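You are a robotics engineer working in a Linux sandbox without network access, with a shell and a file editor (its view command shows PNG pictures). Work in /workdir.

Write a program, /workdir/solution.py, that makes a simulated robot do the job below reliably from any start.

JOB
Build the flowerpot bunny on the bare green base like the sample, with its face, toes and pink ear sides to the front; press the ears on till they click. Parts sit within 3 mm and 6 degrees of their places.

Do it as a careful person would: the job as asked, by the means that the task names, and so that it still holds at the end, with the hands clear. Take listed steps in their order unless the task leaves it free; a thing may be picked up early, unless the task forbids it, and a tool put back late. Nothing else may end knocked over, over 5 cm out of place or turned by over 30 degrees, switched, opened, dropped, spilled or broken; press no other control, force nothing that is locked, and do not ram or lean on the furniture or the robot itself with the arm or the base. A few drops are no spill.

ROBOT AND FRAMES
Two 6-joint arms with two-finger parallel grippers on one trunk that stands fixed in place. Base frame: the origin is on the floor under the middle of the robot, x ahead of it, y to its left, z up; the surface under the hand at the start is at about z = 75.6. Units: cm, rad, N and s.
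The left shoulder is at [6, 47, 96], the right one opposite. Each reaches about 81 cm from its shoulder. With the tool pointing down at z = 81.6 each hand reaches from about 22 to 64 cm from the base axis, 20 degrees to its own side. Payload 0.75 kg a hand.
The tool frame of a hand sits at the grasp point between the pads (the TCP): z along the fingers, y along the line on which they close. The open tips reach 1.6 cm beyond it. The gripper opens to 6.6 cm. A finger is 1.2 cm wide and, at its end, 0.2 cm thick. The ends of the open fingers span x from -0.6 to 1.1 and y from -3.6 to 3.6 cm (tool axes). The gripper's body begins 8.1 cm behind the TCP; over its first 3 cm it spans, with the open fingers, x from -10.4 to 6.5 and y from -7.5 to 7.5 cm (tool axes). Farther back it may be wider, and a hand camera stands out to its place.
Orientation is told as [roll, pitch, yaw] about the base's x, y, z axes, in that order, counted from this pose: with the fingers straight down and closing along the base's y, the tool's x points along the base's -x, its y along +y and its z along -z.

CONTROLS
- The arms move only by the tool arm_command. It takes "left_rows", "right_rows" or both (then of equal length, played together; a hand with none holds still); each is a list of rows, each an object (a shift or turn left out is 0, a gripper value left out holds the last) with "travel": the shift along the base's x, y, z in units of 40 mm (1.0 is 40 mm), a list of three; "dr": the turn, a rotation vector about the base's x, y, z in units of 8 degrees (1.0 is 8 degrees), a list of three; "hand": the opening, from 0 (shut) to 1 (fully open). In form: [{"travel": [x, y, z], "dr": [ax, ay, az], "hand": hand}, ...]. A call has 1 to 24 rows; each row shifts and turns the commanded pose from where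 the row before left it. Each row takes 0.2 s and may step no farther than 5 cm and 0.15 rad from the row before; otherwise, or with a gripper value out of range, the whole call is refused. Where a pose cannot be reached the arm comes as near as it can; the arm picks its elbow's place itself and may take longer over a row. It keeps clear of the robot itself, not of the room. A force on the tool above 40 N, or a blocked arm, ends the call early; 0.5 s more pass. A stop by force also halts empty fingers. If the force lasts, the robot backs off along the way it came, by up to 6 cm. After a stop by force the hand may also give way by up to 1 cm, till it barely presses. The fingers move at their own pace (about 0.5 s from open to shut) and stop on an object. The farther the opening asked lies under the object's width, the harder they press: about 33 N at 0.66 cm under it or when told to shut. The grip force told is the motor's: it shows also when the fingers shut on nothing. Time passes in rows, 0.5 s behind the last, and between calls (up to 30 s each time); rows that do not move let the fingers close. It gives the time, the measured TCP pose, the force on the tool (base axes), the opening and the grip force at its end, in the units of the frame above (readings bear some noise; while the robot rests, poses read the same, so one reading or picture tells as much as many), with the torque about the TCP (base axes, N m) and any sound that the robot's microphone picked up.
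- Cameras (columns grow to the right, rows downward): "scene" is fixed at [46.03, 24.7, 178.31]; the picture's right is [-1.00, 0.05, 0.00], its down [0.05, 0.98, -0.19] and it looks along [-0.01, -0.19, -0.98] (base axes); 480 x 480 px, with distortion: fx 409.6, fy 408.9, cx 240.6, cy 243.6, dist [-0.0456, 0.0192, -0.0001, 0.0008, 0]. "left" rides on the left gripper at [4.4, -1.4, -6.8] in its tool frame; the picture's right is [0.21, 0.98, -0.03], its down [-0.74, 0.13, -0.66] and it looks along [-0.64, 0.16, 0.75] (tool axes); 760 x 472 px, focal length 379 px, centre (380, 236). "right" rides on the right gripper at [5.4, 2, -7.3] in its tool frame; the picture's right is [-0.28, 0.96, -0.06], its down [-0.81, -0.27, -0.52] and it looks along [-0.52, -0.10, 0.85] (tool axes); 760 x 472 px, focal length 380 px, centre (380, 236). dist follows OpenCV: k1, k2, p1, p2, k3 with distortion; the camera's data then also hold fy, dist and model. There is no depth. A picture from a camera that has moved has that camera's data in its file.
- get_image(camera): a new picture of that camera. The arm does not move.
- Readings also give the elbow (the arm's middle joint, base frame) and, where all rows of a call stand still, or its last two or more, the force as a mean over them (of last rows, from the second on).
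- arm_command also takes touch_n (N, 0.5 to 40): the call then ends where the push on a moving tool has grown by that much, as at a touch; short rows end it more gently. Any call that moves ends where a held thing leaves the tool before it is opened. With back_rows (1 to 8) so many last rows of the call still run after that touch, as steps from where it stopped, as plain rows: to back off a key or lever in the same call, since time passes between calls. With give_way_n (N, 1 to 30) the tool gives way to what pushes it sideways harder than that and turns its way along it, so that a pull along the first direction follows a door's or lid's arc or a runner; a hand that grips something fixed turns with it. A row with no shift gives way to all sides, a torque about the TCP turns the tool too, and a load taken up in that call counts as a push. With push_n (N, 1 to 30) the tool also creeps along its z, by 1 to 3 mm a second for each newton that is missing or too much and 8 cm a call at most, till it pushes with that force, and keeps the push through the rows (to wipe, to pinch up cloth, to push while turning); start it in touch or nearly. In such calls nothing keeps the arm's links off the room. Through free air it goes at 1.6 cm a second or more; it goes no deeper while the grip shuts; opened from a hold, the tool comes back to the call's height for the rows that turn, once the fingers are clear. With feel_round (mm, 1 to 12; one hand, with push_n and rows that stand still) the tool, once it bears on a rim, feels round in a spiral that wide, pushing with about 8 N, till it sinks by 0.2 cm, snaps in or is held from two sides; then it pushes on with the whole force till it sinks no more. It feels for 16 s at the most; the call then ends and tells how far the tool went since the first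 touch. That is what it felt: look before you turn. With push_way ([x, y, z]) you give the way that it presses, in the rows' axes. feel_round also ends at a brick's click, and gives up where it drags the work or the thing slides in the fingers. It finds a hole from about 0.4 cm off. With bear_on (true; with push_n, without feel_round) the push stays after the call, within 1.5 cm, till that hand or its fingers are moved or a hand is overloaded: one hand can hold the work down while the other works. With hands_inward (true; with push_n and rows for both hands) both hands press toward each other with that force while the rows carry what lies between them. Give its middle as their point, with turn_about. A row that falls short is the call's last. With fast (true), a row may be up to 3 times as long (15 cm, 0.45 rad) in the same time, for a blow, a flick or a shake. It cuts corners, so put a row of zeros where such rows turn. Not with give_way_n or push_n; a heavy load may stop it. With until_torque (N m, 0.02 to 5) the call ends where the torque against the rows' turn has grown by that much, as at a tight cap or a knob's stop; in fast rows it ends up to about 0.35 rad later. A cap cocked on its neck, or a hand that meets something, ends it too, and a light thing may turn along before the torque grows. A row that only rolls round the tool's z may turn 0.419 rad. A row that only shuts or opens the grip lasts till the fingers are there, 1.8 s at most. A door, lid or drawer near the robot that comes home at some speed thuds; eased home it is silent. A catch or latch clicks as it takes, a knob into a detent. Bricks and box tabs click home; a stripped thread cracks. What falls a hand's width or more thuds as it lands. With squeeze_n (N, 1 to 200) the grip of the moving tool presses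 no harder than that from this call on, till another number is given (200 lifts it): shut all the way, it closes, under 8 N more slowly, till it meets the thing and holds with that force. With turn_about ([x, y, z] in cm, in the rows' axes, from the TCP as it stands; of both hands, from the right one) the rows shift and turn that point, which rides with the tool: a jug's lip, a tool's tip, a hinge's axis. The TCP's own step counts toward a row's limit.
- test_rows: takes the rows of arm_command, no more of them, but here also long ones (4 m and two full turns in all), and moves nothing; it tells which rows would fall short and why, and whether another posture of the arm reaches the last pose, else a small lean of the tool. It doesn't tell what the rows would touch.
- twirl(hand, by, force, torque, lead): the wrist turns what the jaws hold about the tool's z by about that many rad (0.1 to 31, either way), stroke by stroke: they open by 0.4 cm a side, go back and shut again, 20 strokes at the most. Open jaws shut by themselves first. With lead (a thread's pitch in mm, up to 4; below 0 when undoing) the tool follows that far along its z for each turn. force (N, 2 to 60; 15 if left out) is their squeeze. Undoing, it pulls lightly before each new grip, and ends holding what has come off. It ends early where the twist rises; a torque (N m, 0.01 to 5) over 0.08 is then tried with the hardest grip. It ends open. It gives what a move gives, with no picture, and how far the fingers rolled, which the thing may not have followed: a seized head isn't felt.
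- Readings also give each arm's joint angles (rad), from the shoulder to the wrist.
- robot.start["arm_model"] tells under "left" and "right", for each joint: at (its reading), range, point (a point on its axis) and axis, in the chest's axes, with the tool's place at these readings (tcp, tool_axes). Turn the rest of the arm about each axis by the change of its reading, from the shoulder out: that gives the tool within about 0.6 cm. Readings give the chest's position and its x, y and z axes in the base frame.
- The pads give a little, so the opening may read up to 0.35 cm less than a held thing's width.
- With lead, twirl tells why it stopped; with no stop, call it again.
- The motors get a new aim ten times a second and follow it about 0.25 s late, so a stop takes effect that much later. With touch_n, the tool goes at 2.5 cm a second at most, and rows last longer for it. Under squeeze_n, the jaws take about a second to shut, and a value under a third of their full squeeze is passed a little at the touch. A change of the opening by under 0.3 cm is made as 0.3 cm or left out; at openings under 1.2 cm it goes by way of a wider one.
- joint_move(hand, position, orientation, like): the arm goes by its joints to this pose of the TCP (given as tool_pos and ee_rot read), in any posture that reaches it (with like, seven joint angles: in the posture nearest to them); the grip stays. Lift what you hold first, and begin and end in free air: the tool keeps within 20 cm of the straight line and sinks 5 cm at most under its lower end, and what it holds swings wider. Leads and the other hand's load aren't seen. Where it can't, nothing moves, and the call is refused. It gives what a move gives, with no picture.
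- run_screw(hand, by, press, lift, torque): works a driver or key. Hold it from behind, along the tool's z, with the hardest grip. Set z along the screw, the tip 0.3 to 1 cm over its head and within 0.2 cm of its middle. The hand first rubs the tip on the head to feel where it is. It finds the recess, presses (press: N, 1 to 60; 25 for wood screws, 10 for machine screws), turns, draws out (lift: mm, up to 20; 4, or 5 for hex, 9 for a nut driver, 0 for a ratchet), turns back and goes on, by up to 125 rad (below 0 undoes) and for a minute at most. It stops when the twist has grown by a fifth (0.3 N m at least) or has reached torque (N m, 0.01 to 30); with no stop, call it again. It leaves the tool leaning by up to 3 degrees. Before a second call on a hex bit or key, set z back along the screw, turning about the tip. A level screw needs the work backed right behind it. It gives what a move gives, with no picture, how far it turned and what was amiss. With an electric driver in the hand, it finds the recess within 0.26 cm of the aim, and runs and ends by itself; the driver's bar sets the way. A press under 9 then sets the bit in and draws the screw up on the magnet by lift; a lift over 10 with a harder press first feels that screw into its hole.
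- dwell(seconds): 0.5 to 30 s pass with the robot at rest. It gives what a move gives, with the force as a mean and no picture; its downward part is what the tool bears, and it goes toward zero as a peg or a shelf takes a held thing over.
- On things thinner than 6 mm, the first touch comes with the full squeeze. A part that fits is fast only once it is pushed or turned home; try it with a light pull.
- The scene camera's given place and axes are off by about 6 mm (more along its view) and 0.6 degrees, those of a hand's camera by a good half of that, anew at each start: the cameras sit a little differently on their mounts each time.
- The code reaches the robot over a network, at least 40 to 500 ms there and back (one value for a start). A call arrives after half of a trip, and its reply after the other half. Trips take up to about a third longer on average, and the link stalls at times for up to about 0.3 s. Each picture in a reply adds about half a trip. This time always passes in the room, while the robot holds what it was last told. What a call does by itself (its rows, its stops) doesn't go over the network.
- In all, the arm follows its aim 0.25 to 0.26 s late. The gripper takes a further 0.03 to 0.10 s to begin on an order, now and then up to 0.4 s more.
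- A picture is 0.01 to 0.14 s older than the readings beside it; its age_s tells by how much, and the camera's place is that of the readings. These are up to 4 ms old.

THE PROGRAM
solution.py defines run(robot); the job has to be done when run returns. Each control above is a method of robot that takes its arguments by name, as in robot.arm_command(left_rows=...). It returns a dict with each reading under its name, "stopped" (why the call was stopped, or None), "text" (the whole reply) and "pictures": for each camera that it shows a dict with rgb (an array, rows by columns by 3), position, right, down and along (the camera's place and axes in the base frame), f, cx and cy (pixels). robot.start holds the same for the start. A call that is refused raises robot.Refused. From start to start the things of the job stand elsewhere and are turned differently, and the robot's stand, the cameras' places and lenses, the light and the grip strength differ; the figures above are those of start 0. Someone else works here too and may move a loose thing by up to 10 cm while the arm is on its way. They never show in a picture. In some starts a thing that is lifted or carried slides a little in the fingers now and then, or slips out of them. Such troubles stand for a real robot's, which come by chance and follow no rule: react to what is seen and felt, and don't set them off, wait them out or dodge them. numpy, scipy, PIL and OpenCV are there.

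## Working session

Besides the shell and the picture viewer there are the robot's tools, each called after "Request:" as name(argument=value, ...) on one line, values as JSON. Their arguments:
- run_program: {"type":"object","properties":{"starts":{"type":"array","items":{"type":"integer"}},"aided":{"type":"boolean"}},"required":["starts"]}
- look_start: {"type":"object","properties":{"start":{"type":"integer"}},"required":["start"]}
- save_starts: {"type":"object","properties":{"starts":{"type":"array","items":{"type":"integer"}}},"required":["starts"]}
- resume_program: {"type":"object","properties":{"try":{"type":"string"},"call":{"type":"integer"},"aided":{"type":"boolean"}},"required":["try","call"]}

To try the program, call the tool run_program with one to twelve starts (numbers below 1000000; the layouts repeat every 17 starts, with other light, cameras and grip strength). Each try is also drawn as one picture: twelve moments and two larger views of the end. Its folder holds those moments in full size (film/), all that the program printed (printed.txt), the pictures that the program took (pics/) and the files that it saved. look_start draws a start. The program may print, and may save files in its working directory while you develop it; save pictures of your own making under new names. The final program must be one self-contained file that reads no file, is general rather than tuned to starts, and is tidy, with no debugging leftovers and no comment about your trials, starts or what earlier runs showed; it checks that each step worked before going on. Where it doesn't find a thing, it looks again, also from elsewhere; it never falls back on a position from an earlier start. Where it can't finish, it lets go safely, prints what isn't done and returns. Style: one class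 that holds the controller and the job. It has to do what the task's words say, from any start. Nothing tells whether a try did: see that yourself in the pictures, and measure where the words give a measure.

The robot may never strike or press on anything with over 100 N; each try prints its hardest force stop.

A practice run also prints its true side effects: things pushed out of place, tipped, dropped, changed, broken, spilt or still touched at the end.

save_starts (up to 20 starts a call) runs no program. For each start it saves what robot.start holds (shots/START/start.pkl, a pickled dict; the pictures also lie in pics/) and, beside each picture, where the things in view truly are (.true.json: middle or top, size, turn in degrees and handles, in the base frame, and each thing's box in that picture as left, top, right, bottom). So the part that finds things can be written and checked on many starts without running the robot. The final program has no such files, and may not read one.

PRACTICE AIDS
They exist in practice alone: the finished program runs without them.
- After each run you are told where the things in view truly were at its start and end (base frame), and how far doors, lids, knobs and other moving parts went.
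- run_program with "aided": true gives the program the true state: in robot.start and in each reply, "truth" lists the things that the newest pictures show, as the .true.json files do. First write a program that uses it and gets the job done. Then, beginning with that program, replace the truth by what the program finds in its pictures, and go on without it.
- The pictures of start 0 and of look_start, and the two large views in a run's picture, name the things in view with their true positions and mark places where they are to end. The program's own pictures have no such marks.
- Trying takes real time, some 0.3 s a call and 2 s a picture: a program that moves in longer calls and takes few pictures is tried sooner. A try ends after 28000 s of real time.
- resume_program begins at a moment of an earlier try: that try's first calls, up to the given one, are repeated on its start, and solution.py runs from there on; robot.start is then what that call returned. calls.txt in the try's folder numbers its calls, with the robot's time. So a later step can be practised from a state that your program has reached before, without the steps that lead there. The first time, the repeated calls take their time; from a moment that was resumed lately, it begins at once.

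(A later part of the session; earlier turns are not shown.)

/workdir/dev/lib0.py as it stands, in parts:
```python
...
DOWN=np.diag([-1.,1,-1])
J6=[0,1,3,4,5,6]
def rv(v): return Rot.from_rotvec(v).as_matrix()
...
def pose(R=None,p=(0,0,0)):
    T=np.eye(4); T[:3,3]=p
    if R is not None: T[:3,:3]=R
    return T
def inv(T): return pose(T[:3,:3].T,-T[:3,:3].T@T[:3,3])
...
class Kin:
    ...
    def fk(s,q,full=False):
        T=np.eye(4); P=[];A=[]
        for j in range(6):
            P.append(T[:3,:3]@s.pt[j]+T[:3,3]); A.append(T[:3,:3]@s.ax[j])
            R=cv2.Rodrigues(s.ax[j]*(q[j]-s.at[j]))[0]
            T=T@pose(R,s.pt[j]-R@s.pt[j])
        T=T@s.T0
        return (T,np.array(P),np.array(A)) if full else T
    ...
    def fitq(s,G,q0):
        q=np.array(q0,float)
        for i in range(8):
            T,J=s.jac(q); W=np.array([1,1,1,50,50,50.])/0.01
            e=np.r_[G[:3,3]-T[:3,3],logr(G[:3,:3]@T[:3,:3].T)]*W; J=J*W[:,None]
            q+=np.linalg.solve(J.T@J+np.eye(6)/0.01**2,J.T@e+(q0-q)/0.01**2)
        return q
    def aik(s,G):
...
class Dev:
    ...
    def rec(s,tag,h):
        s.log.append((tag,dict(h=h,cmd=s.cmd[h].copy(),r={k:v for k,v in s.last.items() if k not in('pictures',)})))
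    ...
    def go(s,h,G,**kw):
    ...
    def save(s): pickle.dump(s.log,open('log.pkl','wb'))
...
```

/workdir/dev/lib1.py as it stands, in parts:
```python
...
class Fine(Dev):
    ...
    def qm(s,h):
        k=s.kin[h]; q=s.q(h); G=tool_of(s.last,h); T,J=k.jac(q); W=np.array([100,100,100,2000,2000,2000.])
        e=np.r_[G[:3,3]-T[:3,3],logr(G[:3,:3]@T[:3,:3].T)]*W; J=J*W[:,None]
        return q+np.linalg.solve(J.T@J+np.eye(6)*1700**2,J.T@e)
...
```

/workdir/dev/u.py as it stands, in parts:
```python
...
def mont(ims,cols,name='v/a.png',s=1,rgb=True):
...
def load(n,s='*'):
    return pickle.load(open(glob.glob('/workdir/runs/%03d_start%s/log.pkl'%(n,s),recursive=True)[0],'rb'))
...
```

View /workdir/v/a.png

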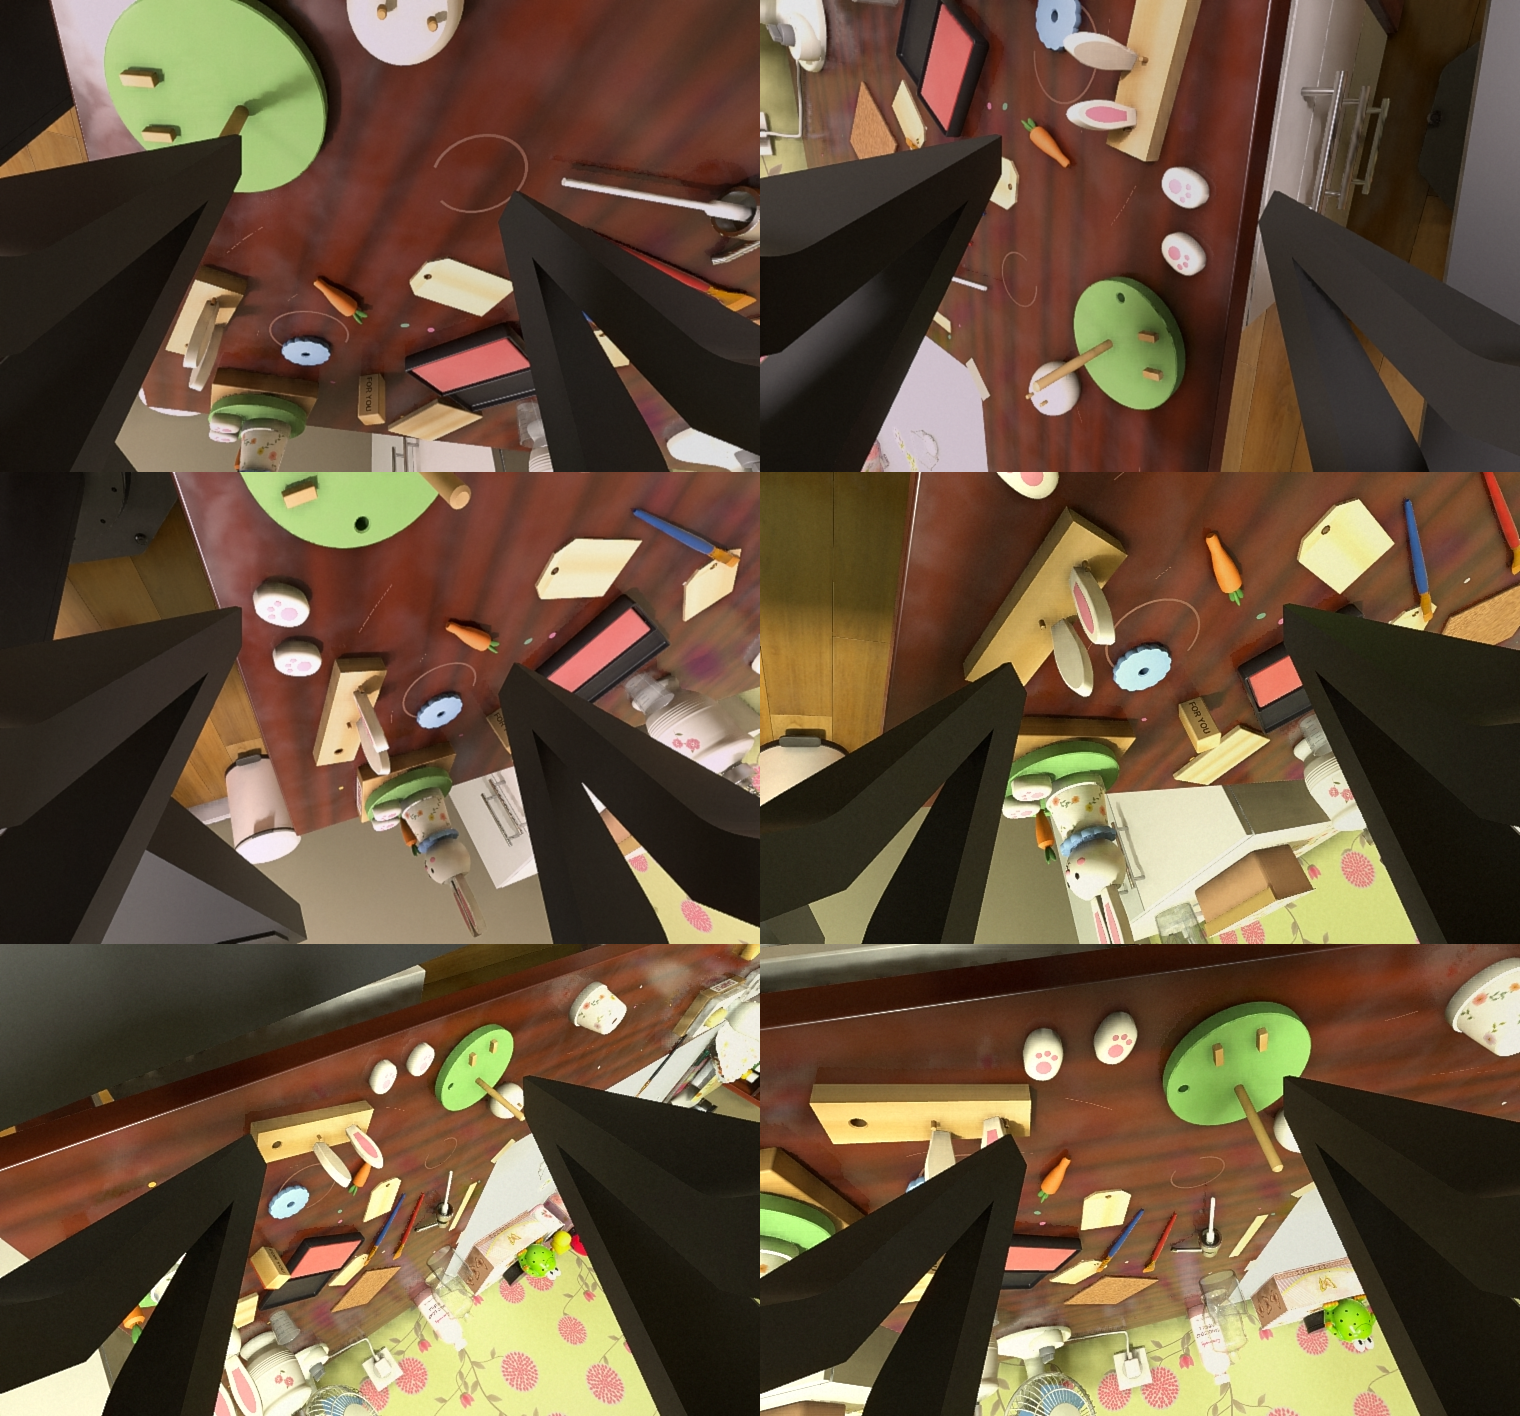

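```bash
cd /workdir && cat > dev/e2.py <<'E'
def tilt(az,t,flip=0):
    return rv([0,0,np.radians(az)])@rv([0,-np.radians(t),0])@DOWN@rv([0,0,np.pi*flip])
def run(robot):
    d=Fine(robot); h='left'; k=d.kin[h]
    G=pose(tilt(-10,45),[48,4,97])
    d.go(h,G)
    q0=k.fitq(G,k.aik(G))
    def jq(q,tag):
        T=k.fk(q); t0=time.time()
        like=np.zeros(7); like[J6]=q
        d.last=robot.joint_move(hand=h,position=list(map(float,T[:3,3])),orientation=list(map(float,Rot.from_matrix(T[:3,:3]@DOWN).as_euler('xyz'))),like=list(map(float,like)))
        d.cmd[h]=T; d.rec(tag,h)
        print(tag,d.last['time'],round(time.time()-t0,2),((q-q0)*1e3).round(1),((d.qm(h)-q0)*1e3).round(1))
    dr=np.array([1,1,-1,1,1,1.])
    for i in list(range(0,40,8))+list(range(40,56,1))+[55,55,55]+list(range(55,15,-4)):
        jq(q0+dr*i*1e-3,'ramp')
    print(d.last['text'])
    d.save()
E
cat dev/lib0.py dev/lib1.py dev/e2.py > solution.py
```

```text
(no output)
```

Request:
run_program(starts=[16], aided=true)

```text
start 16: the program ran to its end; ended at 37 s after 37 calls; force stops 0; side effects: none; picture: runs/013_start16/film.png
truly, at the start (base frame, cm): green plaster base middle [46.2, 12.0, 81.3], turned -86.0 degrees; wooden bunny paw middle [32.2, 8.9, 77.4], turned -126.0 degrees; wooden bunny paw middle [32.1, 4.2, 77.4], turned -118.0 degrees; flowered clay pot middle [36.9, 37.3, 79.2], turned -13.0 degrees; blue pleated ruff middle [44.0, -8.7, 77.1], turned 85.0 degrees; wooden bunny head middle [46.0, 24.3, 79.0], turned 180.0 degrees; wooden carrot ornament middle [46.2, 1.0, 77.4], turned 49.0 degrees; wooden bunny ear middle [35.9, -0.5, 81.0], turned -88.0 degrees; wooden bunny ear middle [35.8, -4.3, 81.0], turned 54.0 degrees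; drying peg holder middle [34.5, -4.0, 77.8], turned -109.0 degrees; sample flowerpot bunny middle [39.7, -21.1, 86.1], turned -96.0 degrees; wooden gift tag middle [55.9, 4.2, 76.9], turned -15.0 degrees; rubber stamp middle [52.0, -14.1, 79.1], turned -61.0 degrees; ink pad middle [60.8, -6.7, 77.6], turned -132.0 degrees; small paintbrush middle [66.4, 4.2, 77.1], turned -28.0 degrees; soap pump middle [64.9, 16.8, 78.2], turned 86.0 degrees
truly, at the end (base frame, cm): green plaster base middle [46.2, 12.0, 81.3], turned -86.0 degrees; wooden bunny paw middle [32.2, 8.9, 77.4], turned -126.0 degrees; wooden bunny paw middle [32.1, 4.2, 77.4], turned -118.0 degrees; flowered clay pot middle [36.9, 37.3, 79.2], turned -13.0 degrees; blue pleated ruff middle [44.0, -8.7, 77.1], turned 85.0 degrees; wooden bunny head middle [46.0, 24.3, 79.0], turned 180.0 degrees; wooden carrot ornament middle [46.2, 1.0, 77.4], turned 49.0 degrees; wooden bunny ear middle [35.9, -0.5, 81.0], turned -88.0 degrees; wooden bunny ear middle [35.8, -4.3, 81.0], turned 54.0 degrees; wooden gift tag middle [55.9, 4.2, 76.9], turned -15.0 degrees; drying peg holder middle [34.5, -4.0, 77.8], turned -109.0 degrees; rubber stamp middle [52.0, -14.1, 79.1], turned -61.0 degrees; ink pad middle [60.8, -6.7, 77.6], turned -132.0 degrees; small paintbrush middle [66.4, 4.2, 77.1], turned -28.0 degrees; sample flowerpot bunny middle [39.7, -21.1, 86.1], turned -96.0 degrees; ink pad lid middle [66.5, -11.9, 77.0], turned to 180.0 degrees (shut 0.0, open 180.0)
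truly, parts that move: ink pad lid turns from 0 (shut) to 180 (open) degrees: 180 at the start, 180 to 180 on the way, 180 at the end
8  48.3  52.6  40.1]
ramp 17.7 0.73 [ 48.  48. -48.  48.  48.  48.] [ 44.   59.8 -35.3  48.7  53.7  42.9]
ramp 18.6 0.56 [ 49.  49. -49.  49.  49.  49.] [ 44.   59.8 -35.3  48.7  53.7  42.9]
ramp 19.6 0.63 [ 50.  50. -50.  50.  50.  50.] [ 44.5  59.7 -35.   48.4  53.2  45. ]
ramp 20.6 0.56 [ 51.  51. -51.  51.  51.  51.] [ 46.7  64.  -40.2  52.1  58.7  46.9]
ramp 21.5 0.58 [ 52.  52. -52.  52.  52.  52.] [ 46.7  64.  -40.2  52.1  58.7  46.9]
ramp 22.5 0.59 [ 53.  53. -53.  53.  53.  53.] [ 49.1  65.1 -41.4  52.4  60.9  48.7]
ramp 23.4 0.7 [ 54.  54. -54.  54.  54.  54.] [ 49.2  65.  -41.3  52.4  61.   48.8]
ramp 24.3 0.54 [ 55.  55. -55.  55.  55.  55.] [ 49.8  67.3 -41.1  52.4  60.6  52.8]
ramp 25.3 0.55 [ 55.  55. -55.  55.  55.  55.] [ 50.6  67.2 -41.4  53.9  53.4  52.9]
ramp 26.2 0.59 [ 55.  55. -55.  55.  55.  55.] [ 50.6  67.2 -41.4  53.9  53.4  52.9]
ramp 27.2 0.66 [ 55.  55. -55.  55.  55.  55.] [ 50.6  67.2 -41.4  53.9  53.4  52.9]
ramp 28.1 0.58 [ 55.  55. -55.  55.  55.  55.] [ 50.6  67.2 -41.4  53.9  53.4  52.9]
ramp 29.1 0.69 [ 51.  51. -51.  51.  51.  51.] [ 50.8  67.4 -41.2  55.5  50.5  53.4]
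ramp 30.0 0.58 [ 47.  47. -47.  47.  47.  47.] [ 50.2  67.  -37.1  48.3  42.7  51.9]
ramp 30.9 0.56 [ 43.  43. -43.  43.  43.  43.] [ 48.4  67.2 -36.8  46.6  42.4  47.6]
ramp 31.9 0.53 [ 39.  39. -39.  39.  39.  39.] [ 46.   67.5 -35.4  41.1  42.4  44.7]
ramp 32.8 0.6 [ 35.  35. -35.  35.  35.  35.] [ 40.6  67.6 -35.9  41.3  42.7  39.2]
ramp 33.8 0.58 [ 31.  31. -31.  31.  31.  31.] [ 36.7  66.4 -24.6  36.4  30.8  34.4]
ramp 34.7 0.77 [ 27.  27. -27.  27.  27.  27.] [ 31.7  65.1 -24.9  35.9  31.1  26. ]
ramp 35.6 0.59 [ 23.  23. -23.  23.  23.  23.] [ 29.4  61.  -21.2  31.   27.2  26.3]
ramp 36.6 0.59 [ 19.  19. -19.  19.  19.  19.] [ 24.3  55.  -14.4  24.8  19.6  26.2]
time: 36.6
left_tool_pos: [46.8, 3.01, 93.95]
left_ee_rot: [0.011, -0.733, -0.168]
left_contact_force: [5.3, -8.8, -0.8]
left_torque: [-0.01, 0.09, 0.08]
left_grip_width: 6.6
left_finger_force: 0.0
left_joint angles: [0.99, 0.586, 0.0, 1.285, -0.709, 0.867, 1.185]
left_elbow: [17.8, 29.02, 117.71]
right_tool_pos: [26.17, -12.4, 110.54]
right_ee_rot: [-0.022, 0.011, 0.004]
right_contact_force: [-3.2, -7.2, -4.9]
right_torque: [0.08, 0.0, 0.02]
right_grip_width: 6.6
right_finger_force: 0.1
right_joint angles: [1.044, 0.178, 0.0, 1.192, -0.002, 1.798, 1.038]
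right_elbow: [11.6, -37.41, 124.5]
chest position: [-0.0, 0.01, 96.0]
chest axes: [[1.0, 0.0, 0.0], [0.0, 1.0, 0.0], [0.0, 0.0, 1.0]]
```

```bash
cd /workdir && mkdir -p src && cat > src/a_geometry.py <<'E'
"""Builds the flowerpot bunny on its green base with two soft arms and their hand cameras.

Lengths are in cm and angles in rad. A pose is a 4 x 4 matrix; most helpers also take stacks of them.
"""
import heapq
import itertools
from types import SimpleNamespace as Record

import cv2
import numpy as np
from scipy import ndimage, sparse
from scipy.sparse.csgraph import connected_components
from scipy.spatial import ConvexHull
from scipy.spatial.transform import Rotation

# ---------------------------------------------------------------- poses

X, Y, Z = np.eye(3)


def norm(v):
    return np.linalg.norm(v, axis=-1)


def unit(v):
    return v / np.maximum(norm(v), 1e-9)[..., None]


def shift(p):
    p = np.asarray(p, float)
    pose = np.tile(np.eye(4), p.shape[:-1] + (1, 1))
    pose[..., :3, 3] = p
    return pose


def turn(v):
    v = np.asarray(v, float)
    pose = shift(0 * v)
    pose[..., :3, :3] = Rotation.from_rotvec(v.reshape(-1, 3)).as_matrix().reshape(v.shape + (3,))
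    return pose


def about(axis, angle):
    return turn(np.multiply.outer(angle, axis))


def turn_of(pose):
    return Rotation.from_matrix(pose[..., :3, :3]).as_rotvec()


def inverse(pose):
    back = shift(0 * pose[..., :3, 3])
    back[..., :3, :3] = pose[..., :3, :3].swapaxes(-1, -2)
    return back @ shift(-pose[..., :3, 3])


def carry(pose, points):
    """Points given in a pose's frame, in the frame that the pose is given in."""
    origin = pose[..., :3, 3] if np.ndim(points) == 1 else pose[..., None, :3, 3]
    return np.asarray(points) @ pose[..., :3, :3].swapaxes(-1, -2) + origin


def nudge(pose, step):
    """The pose shifted by step[:3] and turned about its own origin by step[3:]."""
    step = np.asarray(step, float)
    moved = turn(step[..., 3:]) @ pose
    moved[..., :3, 3] = pose[..., :3, 3] + step[..., :3]
    return moved


def step_between(a, b):
    return np.concatenate([b[..., :3, 3] - a[..., :3, 3], turn_of(b @ inverse(a))], -1)


def frame(axes, origin):
    pose = shift(origin)
    pose[:3, :3] = Rotation.from_matrix(np.transpose(axes)).as_matrix()
    return pose


def grid(*ranges):
    return np.stack(np.meshgrid(*ranges, indexing="ij"), -1).reshape(-1, len(ranges))


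# ---------------------------------------------------------------- the arms

SIDES = {"left": 1, "right": -1}
UPPER_ARM, FOREARM, HAND = np.array([5.955, 0, 30]), 30.0, 20.0
JOINTS = [0, 1, 3, 4, 5, 6]
FINGERS_DOWN = about(Y, np.pi)


def shoulder(side):
    return np.array([6.0, 47.0 * side, 96.0])


def links(side, q):
    """Poses of the elbow and of the tool at the joint angles q."""
    q = np.moveaxis(q, -1, 0)
    elbow = shift(shoulder(side)) @ about(Z, -side * q[0]) @ about(Y, q[1]) @ shift(UPPER_ARM) @ about(Y, q[2])
    wrist = elbow @ shift(FOREARM * Z) @ about(Z, -side * q[3]) @ about(Y, q[4]) @ about(Z, -side * q[5])
    return elbow, wrist @ shift(HAND * Z)


def tool_at(side, q):
    return links(side, q)[1]


def jacobian(side, q):
    return step_between(tool_at(side, q), tool_at(side, q + 1e-5 * np.eye(6))).T / 1e-5


def joints_for(side, tool):
    """Joint angles, elbow up, for a tool pose; out of reach the arm comes out stretched."""
    wrist = tool[..., :3, 3] - HAND * tool[..., :3, 2] - shoulder(side)
    upper, crook = norm(UPPER_ARM), np.arctan2(UPPER_ARM[0], UPPER_ARM[2])
    bend = np.arccos(np.clip((norm(wrist) ** 2 - upper ** 2 - FOREARM ** 2) / (2 * upper * FOREARM), -1, 1))
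    swing = np.arctan2(wrist[..., 1], wrist[..., 0])
    lean = (np.arctan2(norm(wrist[..., :2]), wrist[..., 2]) - crook
            - np.arctan2(FOREARM * np.sin(bend), upper + FOREARM * np.cos(bend)))
    rest = about(Y, -lean - bend - crook) @ about(Z, -swing) @ tool
    return np.stack([-side * swing, lean, bend + crook, -side * np.arctan2(rest[..., 1, 2], rest[..., 0, 2]),
                     np.arccos(np.clip(rest[..., 2, 2], -1, 1)),
                     -side * np.arctan2(rest[..., 2, 1], -rest[..., 2, 0])], -1)

E
cat > /tmp/a.py <<'E'
import sys; sys.path.insert(0,'dev')
from u import *
exec(open('src/a_geometry.py').read())
np.set_printoptions(precision=3,suppress=True,linewidth=200)
for n,s in((6,'*'),(9,'*'),(10,'*'),(3,'*'),(8,'1'),(8,'7')):
    L=load(n,s); E=[];D=[];Tq=[];Q=[];R=[]
    for t,x in L:
        if t=='cmd':
            h=x['h']; sd=SIDES[h]; r=x['r']; q=np.array(r[h+'_joint angles'])[JOINTS]
            if any('reach' in a for a in r) or r['stopped']: break
            T=tool_at(sd,q); E.append(T[:3,3]-r[h+'_tool_pos'])
            Tr=shift(r[h+'_tool_pos']); Tr[:3,:3]=Rotation.from_euler('xyz',r[h+'_ee_rot']).as_matrix(); Tr=Tr@FINGERS_DOWN
            R.append(joints_for(sd,Tr)-q)
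            J=jacobian(sd,q); tau=J.T@np.r_[np.array(r[h+'_contact_force'])/100,r[h+'_torque']]
            D.append(joints_for(sd,x['cmd'])-q); Tq.append(tau); Q.append(q)
    E,D,Tq,R=map(np.array,(E,D,Tq,R))
    print(n,len(E),E.mean(0),E.std(0),R.std(0)*1e3)
    print('  K',np.array([np.polyfit(D[:,j],Tq[:,j],1)[0] for j in range(6)]),np.array([1/np.polyfit(Tq[:,j],D[:,j],1)[0] for j in range(6)]),'tau sd',Tq.std(0))
E
python3 /tmp/a.py
```

```text
6 4 [-0.014  0.005 -0.025] [0.021 0.02  0.035] [0.584 0.611 0.623 0.88  1.143 1.149]
  K [-21.389 -21.79  -95.033  63.063 158.538  -4.887] [ -22.82   -23.586 -184.461   63.225  217.269   -5.601] tau sd [0.229 0.157 0.346 0.332 0.357 0.053]Traceback (most recent call last):
  File "/tmp/a.py", line 7, in <module>
    for t,x in L:
        ^^^
ValueError: too many values to unpack (expected 2)
```

```bash
cd /workdir && sed -i "s/for n,s in((6,'\*'),(9,'\*'),(10,'\*'),(3,'\*'),(8,'1'),(8,'7')):/for n,s in((11,'*'),(12,'*'),(4,'*'),(13,'*')):/; s/if t=='cmd':/if t in('cmd','ramp'):/; s/r\['stopped'\]: break/r['stopped']: break/" /tmp/a.py && python3 /tmp/a.py
```

```text
11 120 [-0.    -0.001 -0.021] [0.03  0.032 0.034] [0.741 0.898 1.248 1.062 1.184 1.044]
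  K [   9.348  -40.652 -122.72    -9.889  -10.678   -7.202] [ 1267.56   -181.655  -247.368  -311.512 -5465.23    -15.692] tau sd [0.607 1.054 1.532 0.29  1.205 0.064]
12 156 [-0.003 -0.003 -0.019] [0.031 0.028 0.041] [0.763 0.921 1.418 1.242 1.428 1.341]
  K [ -15.088  -39.219 -129.658   -6.441    8.356   -5.112] [-484.448 -149.598 -221.546 -390.084 5220.15   -16.563] tau sd [0.541 0.978 1.547 0.245 1.192 0.053]
4 35 [-0.005 -0.    -0.024] [0.024 0.025 0.038] [0.678 2.181 4.181 1.135 2.783 0.85 ]
  K [-11.564  67.108 -84.403  -0.214  61.042  -6.406] [ -549.386    96.444  -253.992 -5581.073  1015.917   -11.471] tau sd [0.378 1.253 3.    0.153 2.532 0.064]
13 35 [ 0.008 -0.001 -0.026] [0.029 0.026 0.035] [0.634 0.758 1.275 0.865 1.271 1.274]
  K [-169.434   -9.68  -225.701   -4.157 -110.063  -11.15 ] [ -210.934  -184.362  -386.991  -342.034 -1110.392   -18.898] tau sd [0.874 0.399 1.53  0.133 1.164 0.063]
```

```bash
cd /workdir && cat > /tmp/a.py <<'E'
import sys; sys.path.insert(0,'dev')
from u import *
exec(open('src/a_geometry.py').read())
np.set_printoptions(precision=4,suppress=True,linewidth=200)
A=[]
for i in range(30):
    st=pickle.load(open(f'shots/{i}/start.pkl','rb'))
    for h in SIDES:
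        m=st['arm_model'][h]; P=np.array(m['point'])[JOINTS]; c=np.array(st['chest position'])
        T=frame(m['tool_axes'],np.array(m['tcp'])+[0,0,96]); q=np.array(m['at'])[JOINTS]
        p=st['pictures'][h]; M=inverse(T)@frame([p['right'],p['down'],p['along']],p['position'])
        A.append(np.r_[P[1][0],abs(P[1][1]),P[1][2],norm(P[2]-P[1]),norm(P[4]-P[2]),norm(m['tcp']-P[4]),(joints_for(SIDES[h],T)-q)*1e3,T[:3,3]-st[h+'_tool_pos'],M[:3,3],p['f'],np.degrees(np.arctan2(M[0,2],M[2,2]))])
A=np.array(A); print(A.mean(0)); print(A.std(0)); print(A.min(0)[-5:],A.max(0)[-5:]); print(m)
E
python3 /tmp/a.py
```

```text
[  6.      47.       0.      30.5856  29.9998  19.9743   0.1581  -0.1859  -0.5855  -0.6011   0.2628   0.9277  -0.0028   0.0042   0.0018   5.1601   0.0197  -7.0131 369.3233 -35.4846]
[ 0.      0.      0.      0.0028  0.0039  0.0032  0.0858  0.1631  0.2366  0.1023  0.156   0.0905  0.0125  0.0124  0.0094  0.3474  1.2545  0.2009 25.6841  2.9181]
[  4.3307  -1.94    -7.3623 326.7    -40.6328] [  5.8786   1.9163  -6.6351 413.7    -30.2414]
{'at': [0.90583, 0.28362, 0.0, 1.37131, 0.0014, 1.51128, 0.89867], 'range': [[-3.05433, 3.05433], [-1.81514, 1.22173], [0.0, 0.0], [0.03491, 3.10669], [-3.05433, 3.05433], [-1.8326, 2.19911], [-3.05433, 3.05433]], 'point': [[6.0, -47.0, -4.8], [6.0, -47.0, 0.0], [6.0, -47.0, 0.0], [14.71, -35.89, 27.14], [27.0, -20.21, 25.46], [33.15, -12.37, 24.62], [32.98, -12.56, 14.14]], 'axis': [[0.0, 0.0, 1.0], [-0.787, 0.617, 0.0], [0.0, 0.0, 0.0], [-0.787, 0.617, 0.0], [0.6148, 0.7842, -0.084], [-0.7869, 0.6171, 0.0014], [-0.0163, -0.0185, -0.9997]], 'slides': [False, False, False, False, False, False, False], 'tcp': [32.83, -12.74, 4.65], 'tool_axes': [[-0.9999, -0.0062, 0.0156], [-0.0064, 0.9998, -0.0184], [-0.0155, -0.0185, -0.9997]]}
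```

```bash
cd /workdir && sed -i 's/np.array(\[5.955, 0, 30\]), 30.0, 20.0/np.array([5.955, 0, 30]), 30.0, 19.974/' src/a_geometry.py && cat > dev/optsurvey.py <<'E'
import sys; sys.path.insert(0,'dev')
from u import *
exec(open('src/a_geometry.py').read())
np.set_printoptions(precision=2,suppress=True,linewidth=200)
rng=np.random.default_rng(int(sys.argv[1]))
M=frame([[0,1,0],[-.814,0,-.581],[-.581,0,.814]],[5.16,-1.2,-7])
q=rng.uniform([0.1,-.4,1.0,-1.3,.6,-2.6],[1.2,.8,2.1,1.3,2.0,2.6],(60000,6)).round(1)
T=tool_at(1,q); pts=np.array([[0,3.6,1.6],[0,-3.6,1.6],[3,7.5,-7],[3,-7.5,-7],[-3,7.5,-7],[-3,-7.5,-7],[-11,2.3,-9],[-11,-2.3,-9],[6.5,0,-6]])
W=carry(T,pts); p=T[:,:3,3]
ok=(W[...,2].min(1)>100)&(p[:,2]<110)&(p[:,0]>28)&(W[...,0].max(1)<60)&(p[:,1]>-5)&(p[:,1]<42)&(T[:,2,2]<-.6)&(norm(p[:,:2]-[6,47])>30)
q=q[ok][:1200]; print(ok.sum())
F=np.c_[grid(np.arange(29,75,6.),np.arange(-45,46,6.)),]; F=np.c_[F,np.full(len(F),75.6)]
mir=np.array([np.argmin(norm(F-f*[1,-1,1])) for f in F]); core=(F[:,0]<66)
def cam(q,x): return tool_at(1,q+x[:6])@nudge(M,x[6:])
def proj(C,F):
    Yc=carry(inverse(C),F); return Yc[...,:2]/Yc[...,2:]*380,Yc[...,2]
C=cam(q,np.zeros(12)); uv,d=proj(C,F); r=F[None]-C[:,None,:3,3]; el=-r[...,2]/norm(r)
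vis=(d>0)&(abs(uv[...,0])<350)&(abs(uv[...,1])<215)&((abs(uv[...,0])<100+.25*np.maximum(uv[...,1]+60,0))|(uv[...,1]<-90+.4*(abs(uv[...,0])-130)))&(el>.55)
w=vis*el**3
JX=np.stack([(proj(C,F+1e-3*e)[0]-uv)/1e-3 for e in np.eye(3)],-1)*w[...,None,None]
JC=np.stack([(proj(cam(q,1e-5*e),F)[0]-uv)/1e-5 for e in np.eye(12)],-1)*w[...,None,None]
s=1/.25**2
XX=np.einsum('vfia,vfib->vfab',JX,JX)*s; XC=np.einsum('vfia,vfib->vfab',JX,JC)*s; CC=np.einsum('vfia,vfib->vab',JC,JC)*s
prior=np.diag(1/np.r_[[.02]*3,[.06]*3,[.3]*3,[.005]*3]**2)
qw=joints_for(1,np.array([shift([50,2,80])@about(Z,a)@about(Y,-.8)@FINGERS_DOWN for a in(0,-1.5)]+[shift([40,20,78])@FINGERS_DOWN]))
JW=np.array([jacobian(1,a)[:3] for a in qw])
def cost(S,show=0):
    n=len(S); A=XX[S].sum(0); Ai=np.linalg.inv(A+1e-3*np.eye(3))
    B=np.concatenate([XC[S].sum(0)]+[XC[i][...,:6] for i in S],-1)
    H=np.zeros((12+6*n,)*2); H[:12,:12]=CC[S].sum(0)+prior
    for k,i in enumerate(S):
        a=slice(12+6*k,18+6*k); H[a,a]=CC[i][:6,:6]+np.eye(6)/.0005**2; H[:12,a]=CC[i][:,:6]; H[a,:12]=CC[i][:6]
    H-=B.reshape(-1,B.shape[-1]).T@(Ai@B).reshape(-1,B.shape[-1]); V=np.linalg.inv(H)[:12,:12]
    e1=np.sqrt(np.trace(V[6:9,6:9])); e2=np.sqrt(np.mean([np.trace(J@V[:6,:6]@J.T) for J in JW]))
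    cov=np.trace(np.linalg.inv((A+A[mir])[core]+np.eye(3)),axis1=1,axis2=2); cnt=(vis[S].sum(0)+vis[S].sum(0)[mir])[core]
    if show: print(e1,e2,np.sqrt(cov.mean()),'\n',cnt.reshape(7,-1))
    return e1+e2+np.sqrt(cov.mean())*2+(1/(cnt+.5)**2).mean()*8
S=list(rng.choice(len(q),12)); c=cost(S)
for it in range(14000):
    S2=list(S); S2[it%12]=rng.integers(len(q)); c2=cost(S2)
    if c2<c and len(set(S2))==12: S,c=S2,c2
print(cost(S,1)); Q=q[S]; Q=Q[np.argsort(Q[:,5])]; print(Q.tolist()); T=tool_at(1,Q); print(np.c_[T[:,:3,3],T[:,:3,2]])
E
export OMP_NUM_THREADS=1; timeout 500 python3 dev/optsurvey.py 0
```

```text
3231
0.048103290045749064 1.0236840859207295 0.04934453740299829 
 [[ 7  8  8  9 11 11 11 12 12 11 11 11  9  8  8  7]
 [ 8 10  9 11 10 11  9 10 10  9 11 10 11  9 10  8]
 [ 8 10  9 10 10  8 12 13 13 12  8 10 10  9 10  8]
 [ 7 10 11 11 10 11 13 16 16 13 11 10 11 11 10  7]
 [10 11  9 12 12 12 14 14 14 14 12 12 12  9 11 10]
 [ 8  9  9 10 12 12 15 15 15 15 12 12 10  9  9  8]
 [ 7  8  8  7  9 11 15 13 13 15 11  9  7  8  8  7]]
1.2452951945367081
[[0.5, 0.3, 1.3, -0.1, 1.1, -2.5], [1.0, 0.5, 1.1, -0.9, 1.6, -2.3], [0.9, 0.5, 1.0, 0.0, 0.9, -1.9], [1.2, 0.2, 1.5, -0.7, 0.9, -1.9], [0.3, 0.3, 1.2, -0.3, 1.8, -1.2], [0.3, 0.1, 1.4, -0.3, 1.5, -1.1], [0.4, 0.1, 1.4, 0.2, 1.9, 0.6], [0.8, 0.3, 1.3, 0.7, 1.3, 0.7], [0.8, 0.4, 1.1, 0.4, 1.6, 1.0], [0.8, 0.3, 1.3, 0.6, 0.9, 1.6], [0.8, 0.0, 1.6, 0.2, 1.3, 2.0], [0.2, -0.2, 1.9, 0.7, 1.0, 2.2]]
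[[ 53.43  23.11 104.06   0.42  -0.13  -0.9 ]
 [ 45.45  14.51 106.21   0.63   0.46  -0.62]
 [ 45.18  -2.37 106.87   0.42  -0.53  -0.74]
 [ 34.35   1.89 106.89   0.67  -0.32  -0.67]
 [ 47.12  40.3  106.17  -0.07   0.32  -0.94]
 [ 47.48  40.33 108.49   0.22   0.24  -0.95]
 [ 35.59  30.41 108.44  -0.31  -0.07  -0.95]
 [ 31.56   2.89 107.15  -0.27  -0.61  -0.74]
 [ 33.73   7.29 105.05  -0.25  -0.3   -0.92]
 [ 39.08   0.26 108.75   0.1   -0.74  -0.66]
 [ 31.64  15.12 106.11   0.03  -0.31  -0.95]
 [ 41.75  28.71 108.58   0.34  -0.62  -0.71]]
```

```bash
cd /workdir && df -h . | tail -1 && du -sh runs/* | tail -4 && ls runs/012_start16/pics | head -8 && head -12 runs/012_start16/calls.txt && cat > /tmp/a.py <<'E'
import sys; sys.path.insert(0,'dev')
from u import *
L=load(12); P=[x for t,x in L if t=='pic']
fs=sorted(glob.glob('runs/012_start16/pics/*.png')); print(len(fs),len(P))
for f in fs[:6]:
    im=cv2.imread(f)[...,::-1]; print(f,[np.array_equal(im,x['p']['rgb']) for x in P[:4]])
E
python3 /tmp/a.py
```

```text
/dev/vda        252G  2.1G   80G   3% /
5.5M	runs/010_start3
62M	runs/011_start16
68M	runs/012_start16
7.9M	runs/013_start16
000_left.json
000_left.png
000_right.json
000_right.png
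000_scene.json
000_scene.png
008_scene.json
008_scene.png
1 0.9 s joint_move
2 1.9 s joint_move
3 7.1 s arm_command
4 12.7 s arm_command
5 16.1 s arm_command
6 16.3 s get_image
7 21.9 s arm_command
8 24.2 s arm_command
9 26.4 s arm_command
10 27.3 s arm_command
11 27.6 s get_image
12 29.0 s arm_command
43 40
runs/012_start16/pics/000_left.png [False, False, False, False]
runs/012_start16/pics/000_right.png [False, False, False, False]
runs/012_start16/pics/000_scene.png [False, False, False, False]
runs/012_start16/pics/008_scene.png [True, False, False, False]
runs/012_start16/pics/015_left.png [False, True, False, False]
runs/012_start16/pics/024_left.png [False, False, True, False]
```

```bash
cd /workdir && cat > src/m_motion.py <<'E'

SAG = np.array([0, -0.020, -0.008, 0, -0.003, 0])
STICTION = np.array([4.5, 13, 6, 1.5, 2, 3]) * 1e-3
REST = np.array([0.2, -0.1, 1.6, 0.0, 1.3, 0.0])
SURVEY = np.array([
    [0.3, 0.1, 1.4, -0.3, 1.5, -1.1], [0.3, 0.3, 1.2, -0.3, 1.8, -0.4], [0.5, 0.3, 1.3, -0.1, 1.1, -2.5],
    [1.0, 0.5, 1.1, -0.9, 1.6, -2.3], [0.9, 0.5, 1.0, 0.0, 0.9, -1.9], [1.2, 0.2, 1.5, -0.7, 0.9, -1.9],
    [0.8, 0.3, 1.3, 0.7, 1.3, 0.7], [0.8, 0.4, 1.1, 0.4, 1.6, 1.0], [0.8, 0.3, 1.3, 0.6, 0.9, 1.6],
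    [0.8, 0.0, 1.6, 0.2, 1.3, 2.0], [0.2, -0.2, 1.9, 0.7, 1.0, 2.2], [0.4, 0.1, 1.4, 0.2, 1.9, 0.6]])


class Setback(Exception):
    """A step did not come out as planned."""


class BunnyBuilder:
    def __init__(self, robot):
        self.robot = robot
        self.reply = robot.start
        self.arms = []
        for name, side in SIDES.items():
            model, picture = robot.start["arm_model"][name], robot.start["pictures"][name]
            tool = frame(model["tool_axes"], np.add(model["tcp"], robot.start["chest position"]))
            self.arms.append(Record(
                name=name, side=side, bracket=inverse(tool) @ camera_pose(picture), error=np.zeros(12),
                bias=SAG.copy(), heading=np.zeros(6), aim=None, q=None, width=None, load=None))
        self.take_in(robot.start)

    # ------------------------------------------------------------ driving the arms

    def take_in(self, reply):
        """Notes a reply; the finer tool position sharpens the coarse joint readings."""
        self.reply = reply
        for arm in self.arms:
            q = np.array(reply[arm.name + "_joint angles"])[JOINTS]
            miss = reply[arm.name + "_tool_pos"] - tool_at(arm.side, q)[:3, 3]
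            arm.q = q + np.linalg.pinv(jacobian(arm.side, q)[:3]) @ miss + arm.error[:6]
            arm.tool = tool_at(arm.side, arm.q)
            arm.width = reply[arm.name + "_grip_width"]

    def anchor(self, arm, rise=1.0):
        """Makes the commanded pose known by one absolute move."""
        aim = shift(rise * Z) @ tool_at(arm.side, arm.q - arm.error[:6])
        angles = Rotation.from_matrix((aim @ FINGERS_DOWN)[:3, :3]).as_euler("xyz")
        self.take_in(self.robot.joint_move(hand=arm.name, position=aim[:3, 3].tolist(), orientation=angles.tolist()))
        arm.aim, arm.bias = aim, SAG.copy()

    def follow(self, arm, path, **options):
        """Drives through a list of true joint angles, leading each joint by its sag and stiction."""
        if arm.aim is None:
            self.anchor(arm)
        rows = []
        for before, q in zip([arm.q, *path], path):
            arm.heading = np.where(abs(q - before) > 7e-4, np.sign(q - before), arm.heading)
            aim = tool_at(arm.side, q - arm.error[:6] + arm.bias + STICTION * arm.heading)
            step = step_between(arm.aim, aim)
            count = int(max(norm(step[:3]) / 4.9, norm(step[3:]) / 0.148)) + 1
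            rows += [{"travel": (step[:3] / count / 4).tolist(), "dr": np.degrees(step[3:] / count / 8).tolist()}] * count
            arm.aim = aim
        for first in range(0, len(rows), 24):
            self.take_in(self.robot.arm_command(**{arm.name + "_rows": rows[first:first + 24]}, **options))
            trouble = self.reply["stopped"] or next((v for k, v in self.reply.items() if "out of reach" in k), None)
            if trouble:
                arm.aim = None
                raise Setback(f"the {arm.name} arm was held up: {trouble}")

    def sweep(self, arm, goal):
        tools = tool_at(arm.side, np.linspace(arm.q, goal, 9))
        steps = 8 * step_between(tools[:-1], tools[1:])
        count = int(max(norm(steps[:, :3]).max() / 3.5, norm(steps[:, 3:]).max() / 0.14)) + 1
        self.follow(arm, [*np.linspace(arm.q, goal, count + 1)[1:], goal])

    def work(self):
        for arm in self.arms:
            self.anchor(arm, 3.0)
        for arm in self.arms:
            self.sweep(arm, REST)
        for arm in self.arms:
            for q in [*SURVEY, REST]:
                self.sweep(arm, q)
                self.robot.get_image(camera=arm.name)


def camera_pose(picture):
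    return frame([picture["right"], picture["down"], picture["along"]], picture["position"])


def run(robot):
    BunnyBuilder(robot).work()
E
cat > dev/wrap.py <<'E'


# ---- dev wrapper
import pickle as _pk, time as _tm
class _Log:
    def __init__(s,r): s._r=r; s.start=r.start; s.Refused=r.Refused; s.log=[('start',{},r.start)]
    def __getattr__(s,n):
        def f(**kw):
            r=getattr(s._r,n)(**kw); c={k:v for k,v in r.items() if k!='pictures'}
            c['pictures']={k:{a:b for a,b in p.items() if a!='rgb'} for k,p in (r.get('pictures') or {}).items()}
            s.log.append((n,kw,c)); return r
        return f
_run=run
def run(robot):
    r=_Log(robot); t=_tm.time()
    try: _run(r)
    finally: _pk.dump(r.log,open('log.pkl','wb')); print('wall %.0f cpu %.0f'%(_tm.time()-t,_tm.process_time()))
E
cat >> dev/u.py <<'E'
def load2(n,s='*',pics=True):
    d=glob.glob('/workdir/runs/%03d_start%s'%(n,s))[0]; L=pickle.load(open(d+'/log.pkl','rb'))
    if pics:
        fs=sorted([f for f in glob.glob(d+'/pics/*.png') if not os.path.basename(f).startswith('000_')],key=lambda f:int(os.path.basename(f).split('_')[0]))
        P=[p for n,k,r in L[1:] for p in r['pictures'].values()]
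        assert len(P)==len(fs),(len(P),len(fs))
        for p,f in zip(P,fs): p['rgb']=np.ascontiguousarray(cv2.imread(f)[...,::-1])
    return L
E
cat src/a_geometry.py src/m_motion.py dev/wrap.py > solution.py
```

```text
(no output)
```

Request:
run_program(starts=[4,13], aided=true)

```text
start 4: the program ran to its end; ended at 100 s after 58 calls; force stops 0; side effects: none; picture: runs/014_start4/film.png
truly, at the start (base frame, cm): green plaster base middle [51.6, -9.1, 80.3], turned -125.0 degrees; wooden bunny paw middle [44.9, -2.5, 76.4], turned -32.0 degrees; wooden bunny paw middle [42.6, -11.3, 76.4], turned -180.0 degrees; flowered clay pot middle [58.0, -1.2, 78.1], turned -100.0 degrees; blue pleated ruff middle [63.3, 12.4, 76.1], turned -166.0 degrees; wooden bunny head middle [46.8, 15.6, 77.9], turned 129.0 degrees; wooden carrot ornament middle [49.3, -32.2, 76.3], turned 123.0 degrees; wooden bunny ear middle [45.1, -20.3, 80.0], turned 106.0 degrees; wooden bunny ear middle [46.5, -25.5, 80.0], turned 99.0 degrees; sample flowerpot bunny middle [48.5, -41.2, 85.1], turned -103.0 degrees; drying peg holder middle [47.6, -24.8, 76.7], turned -75.0 degrees; rubber stamp middle [60.3, -41.8, 77.0], turned -109.0 degrees; ink pad middle [64.0, -27.4, 76.5], turned -99.0 degrees; wooden gift tag middle [66.0, -17.1, 75.8], turned -4.0 degrees
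truly, at the end (base frame, cm): green plaster base middle [51.6, -9.1, 80.3], turned -125.0 degrees; wooden bunny paw middle [44.9, -2.5, 76.4], turned -32.0 degrees; wooden bunny paw middle [42.6, -11.3, 76.4], turned -180.0 degrees; flowered clay pot middle [58.0, -1.2, 78.1], turned -100.0 degrees; blue pleated ruff middle [63.3, 12.4, 76.1], turned -166.0 degrees; wooden bunny head middle [46.8, 15.6, 77.9], turned 129.0 degrees; wooden carrot ornament middle [49.3, -32.2, 76.3], turned 123.0 degrees; wooden bunny ear middle [45.1, -20.3, 80.0], turned 106.0 degrees; wooden bunny ear middle [46.5, -25.5, 80.0], turned 99.0 degrees; sample flowerpot bunny middle [48.5, -41.2, 85.1], turned -103.0 degrees; rubber stamp middle [60.3, -41.8, 77.0], turned -109.0 degrees; drying peg holder middle [47.6, -24.8, 76.7], turned -75.0 degrees; ink pad middle [64.0, -27.4, 76.5], turned -99.0 degrees; soap pump plunger middle [83.3, -42.9, 93.7], slid to -0.0 (shut 0.0, open 1.2); wooden plaque middle [69.1, -45.4, 76.0], turned -96.0 degrees; soap pump middle [84.1, -43.3, 84.5], turned -114.0 degrees
truly, parts that move: soap pump plunger slides from 0 (shut) to 12 (open) mm: -0 at the start, -0 to -0 on the way, -0 at the end; ink pad lid turns from 0 (shut) to 180 (open) degrees: 180 at the start, 180 to 180 on the way, 180 at the end
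wall 72 cpu 1

start 13: the program ran to its end; ended at 115 s after 58 calls; force stops 0; side effects: none; picture: runs/014_start13/film.png
truly, at the start (base frame, cm): green plaster base middle [54.8, 4.8, 81.7], turned -62.0 degrees; wooden bunny paw middle [44.3, 9.6, 77.5], turned 38.0 degrees; wooden bunny paw middle [48.4, 32.3, 77.5], turned -126.0 degrees; flowered clay pot middle [51.5, 24.4, 79.4], turned -104.0 degrees; blue pleated ruff middle [48.1, -22.3, 77.2], turned -47.0 degrees; wooden bunny head middle [44.8, 20.9, 79.2], turned -10.0 degrees; wooden carrot ornament middle [57.3, -10.2, 77.5], turned -163.0 degrees; wooden bunny ear middle [47.4, -4.6, 81.4], turned 93.0 degrees; wooden bunny ear middle [48.7, -10.3, 81.4], turned 6.0 degrees; drying peg holder middle [49.5, -8.2, 77.9], turned -74.0 degrees; sample flowerpot bunny middle [62.8, -23.2, 86.8], turned -85.0 degrees; rubber stamp middle [73.0, -17.8, 78.0], turned -83.0 degrees
truly, at the end (base frame, cm): green plaster base middle [54.8, 4.8, 81.7], turned -62.0 degrees; wooden bunny paw middle [44.3, 9.6, 77.5], turned 38.0 degrees; wooden bunny paw middle [48.4, 32.3, 77.5], turned -126.0 degrees; flowered clay pot middle [51.5, 24.4, 79.4], turned -104.0 degrees; blue pleated ruff middle [48.1, -22.3, 77.2], turned -47.0 degrees; wooden bunny head middle [44.8, 20.9, 79.2], turned -10.0 degrees; wooden carrot ornament middle [57.3, -10.2, 77.5], turned -163.0 degrees; wooden bunny ear middle [47.4, -4.6, 81.4], turned 93.0 degrees; wooden bunny ear middle [48.7, -10.3, 81.4], turned 6.0 degrees; sample flowerpot bunny middle [62.8, -23.2, 86.8], turned -85.0 degrees
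truly, parts that move: soap pump plunger slides from 0 (shut) to 12 (open) mm: -0 at the start, -0 to -0 on the way, -0 at the end; ink pad lid turns from 0 (shut) to 180 (open) degrees: 180 at the start, 180 to 180 on the way, 180 at the end
wall 77 cpu 1
```

```bash
cd /workdir && cat > /tmp/a.py <<'E'
import sys; sys.path.insert(0,'dev')
from u import *
L=load2(14,4); P=[p for n,k,r in L[1:] for p in r['pictures'].values()]
mont([p['rgb'] for p in P],5,s=.4)
E
python3 /tmp/a.py
```

```text
(no output)
```

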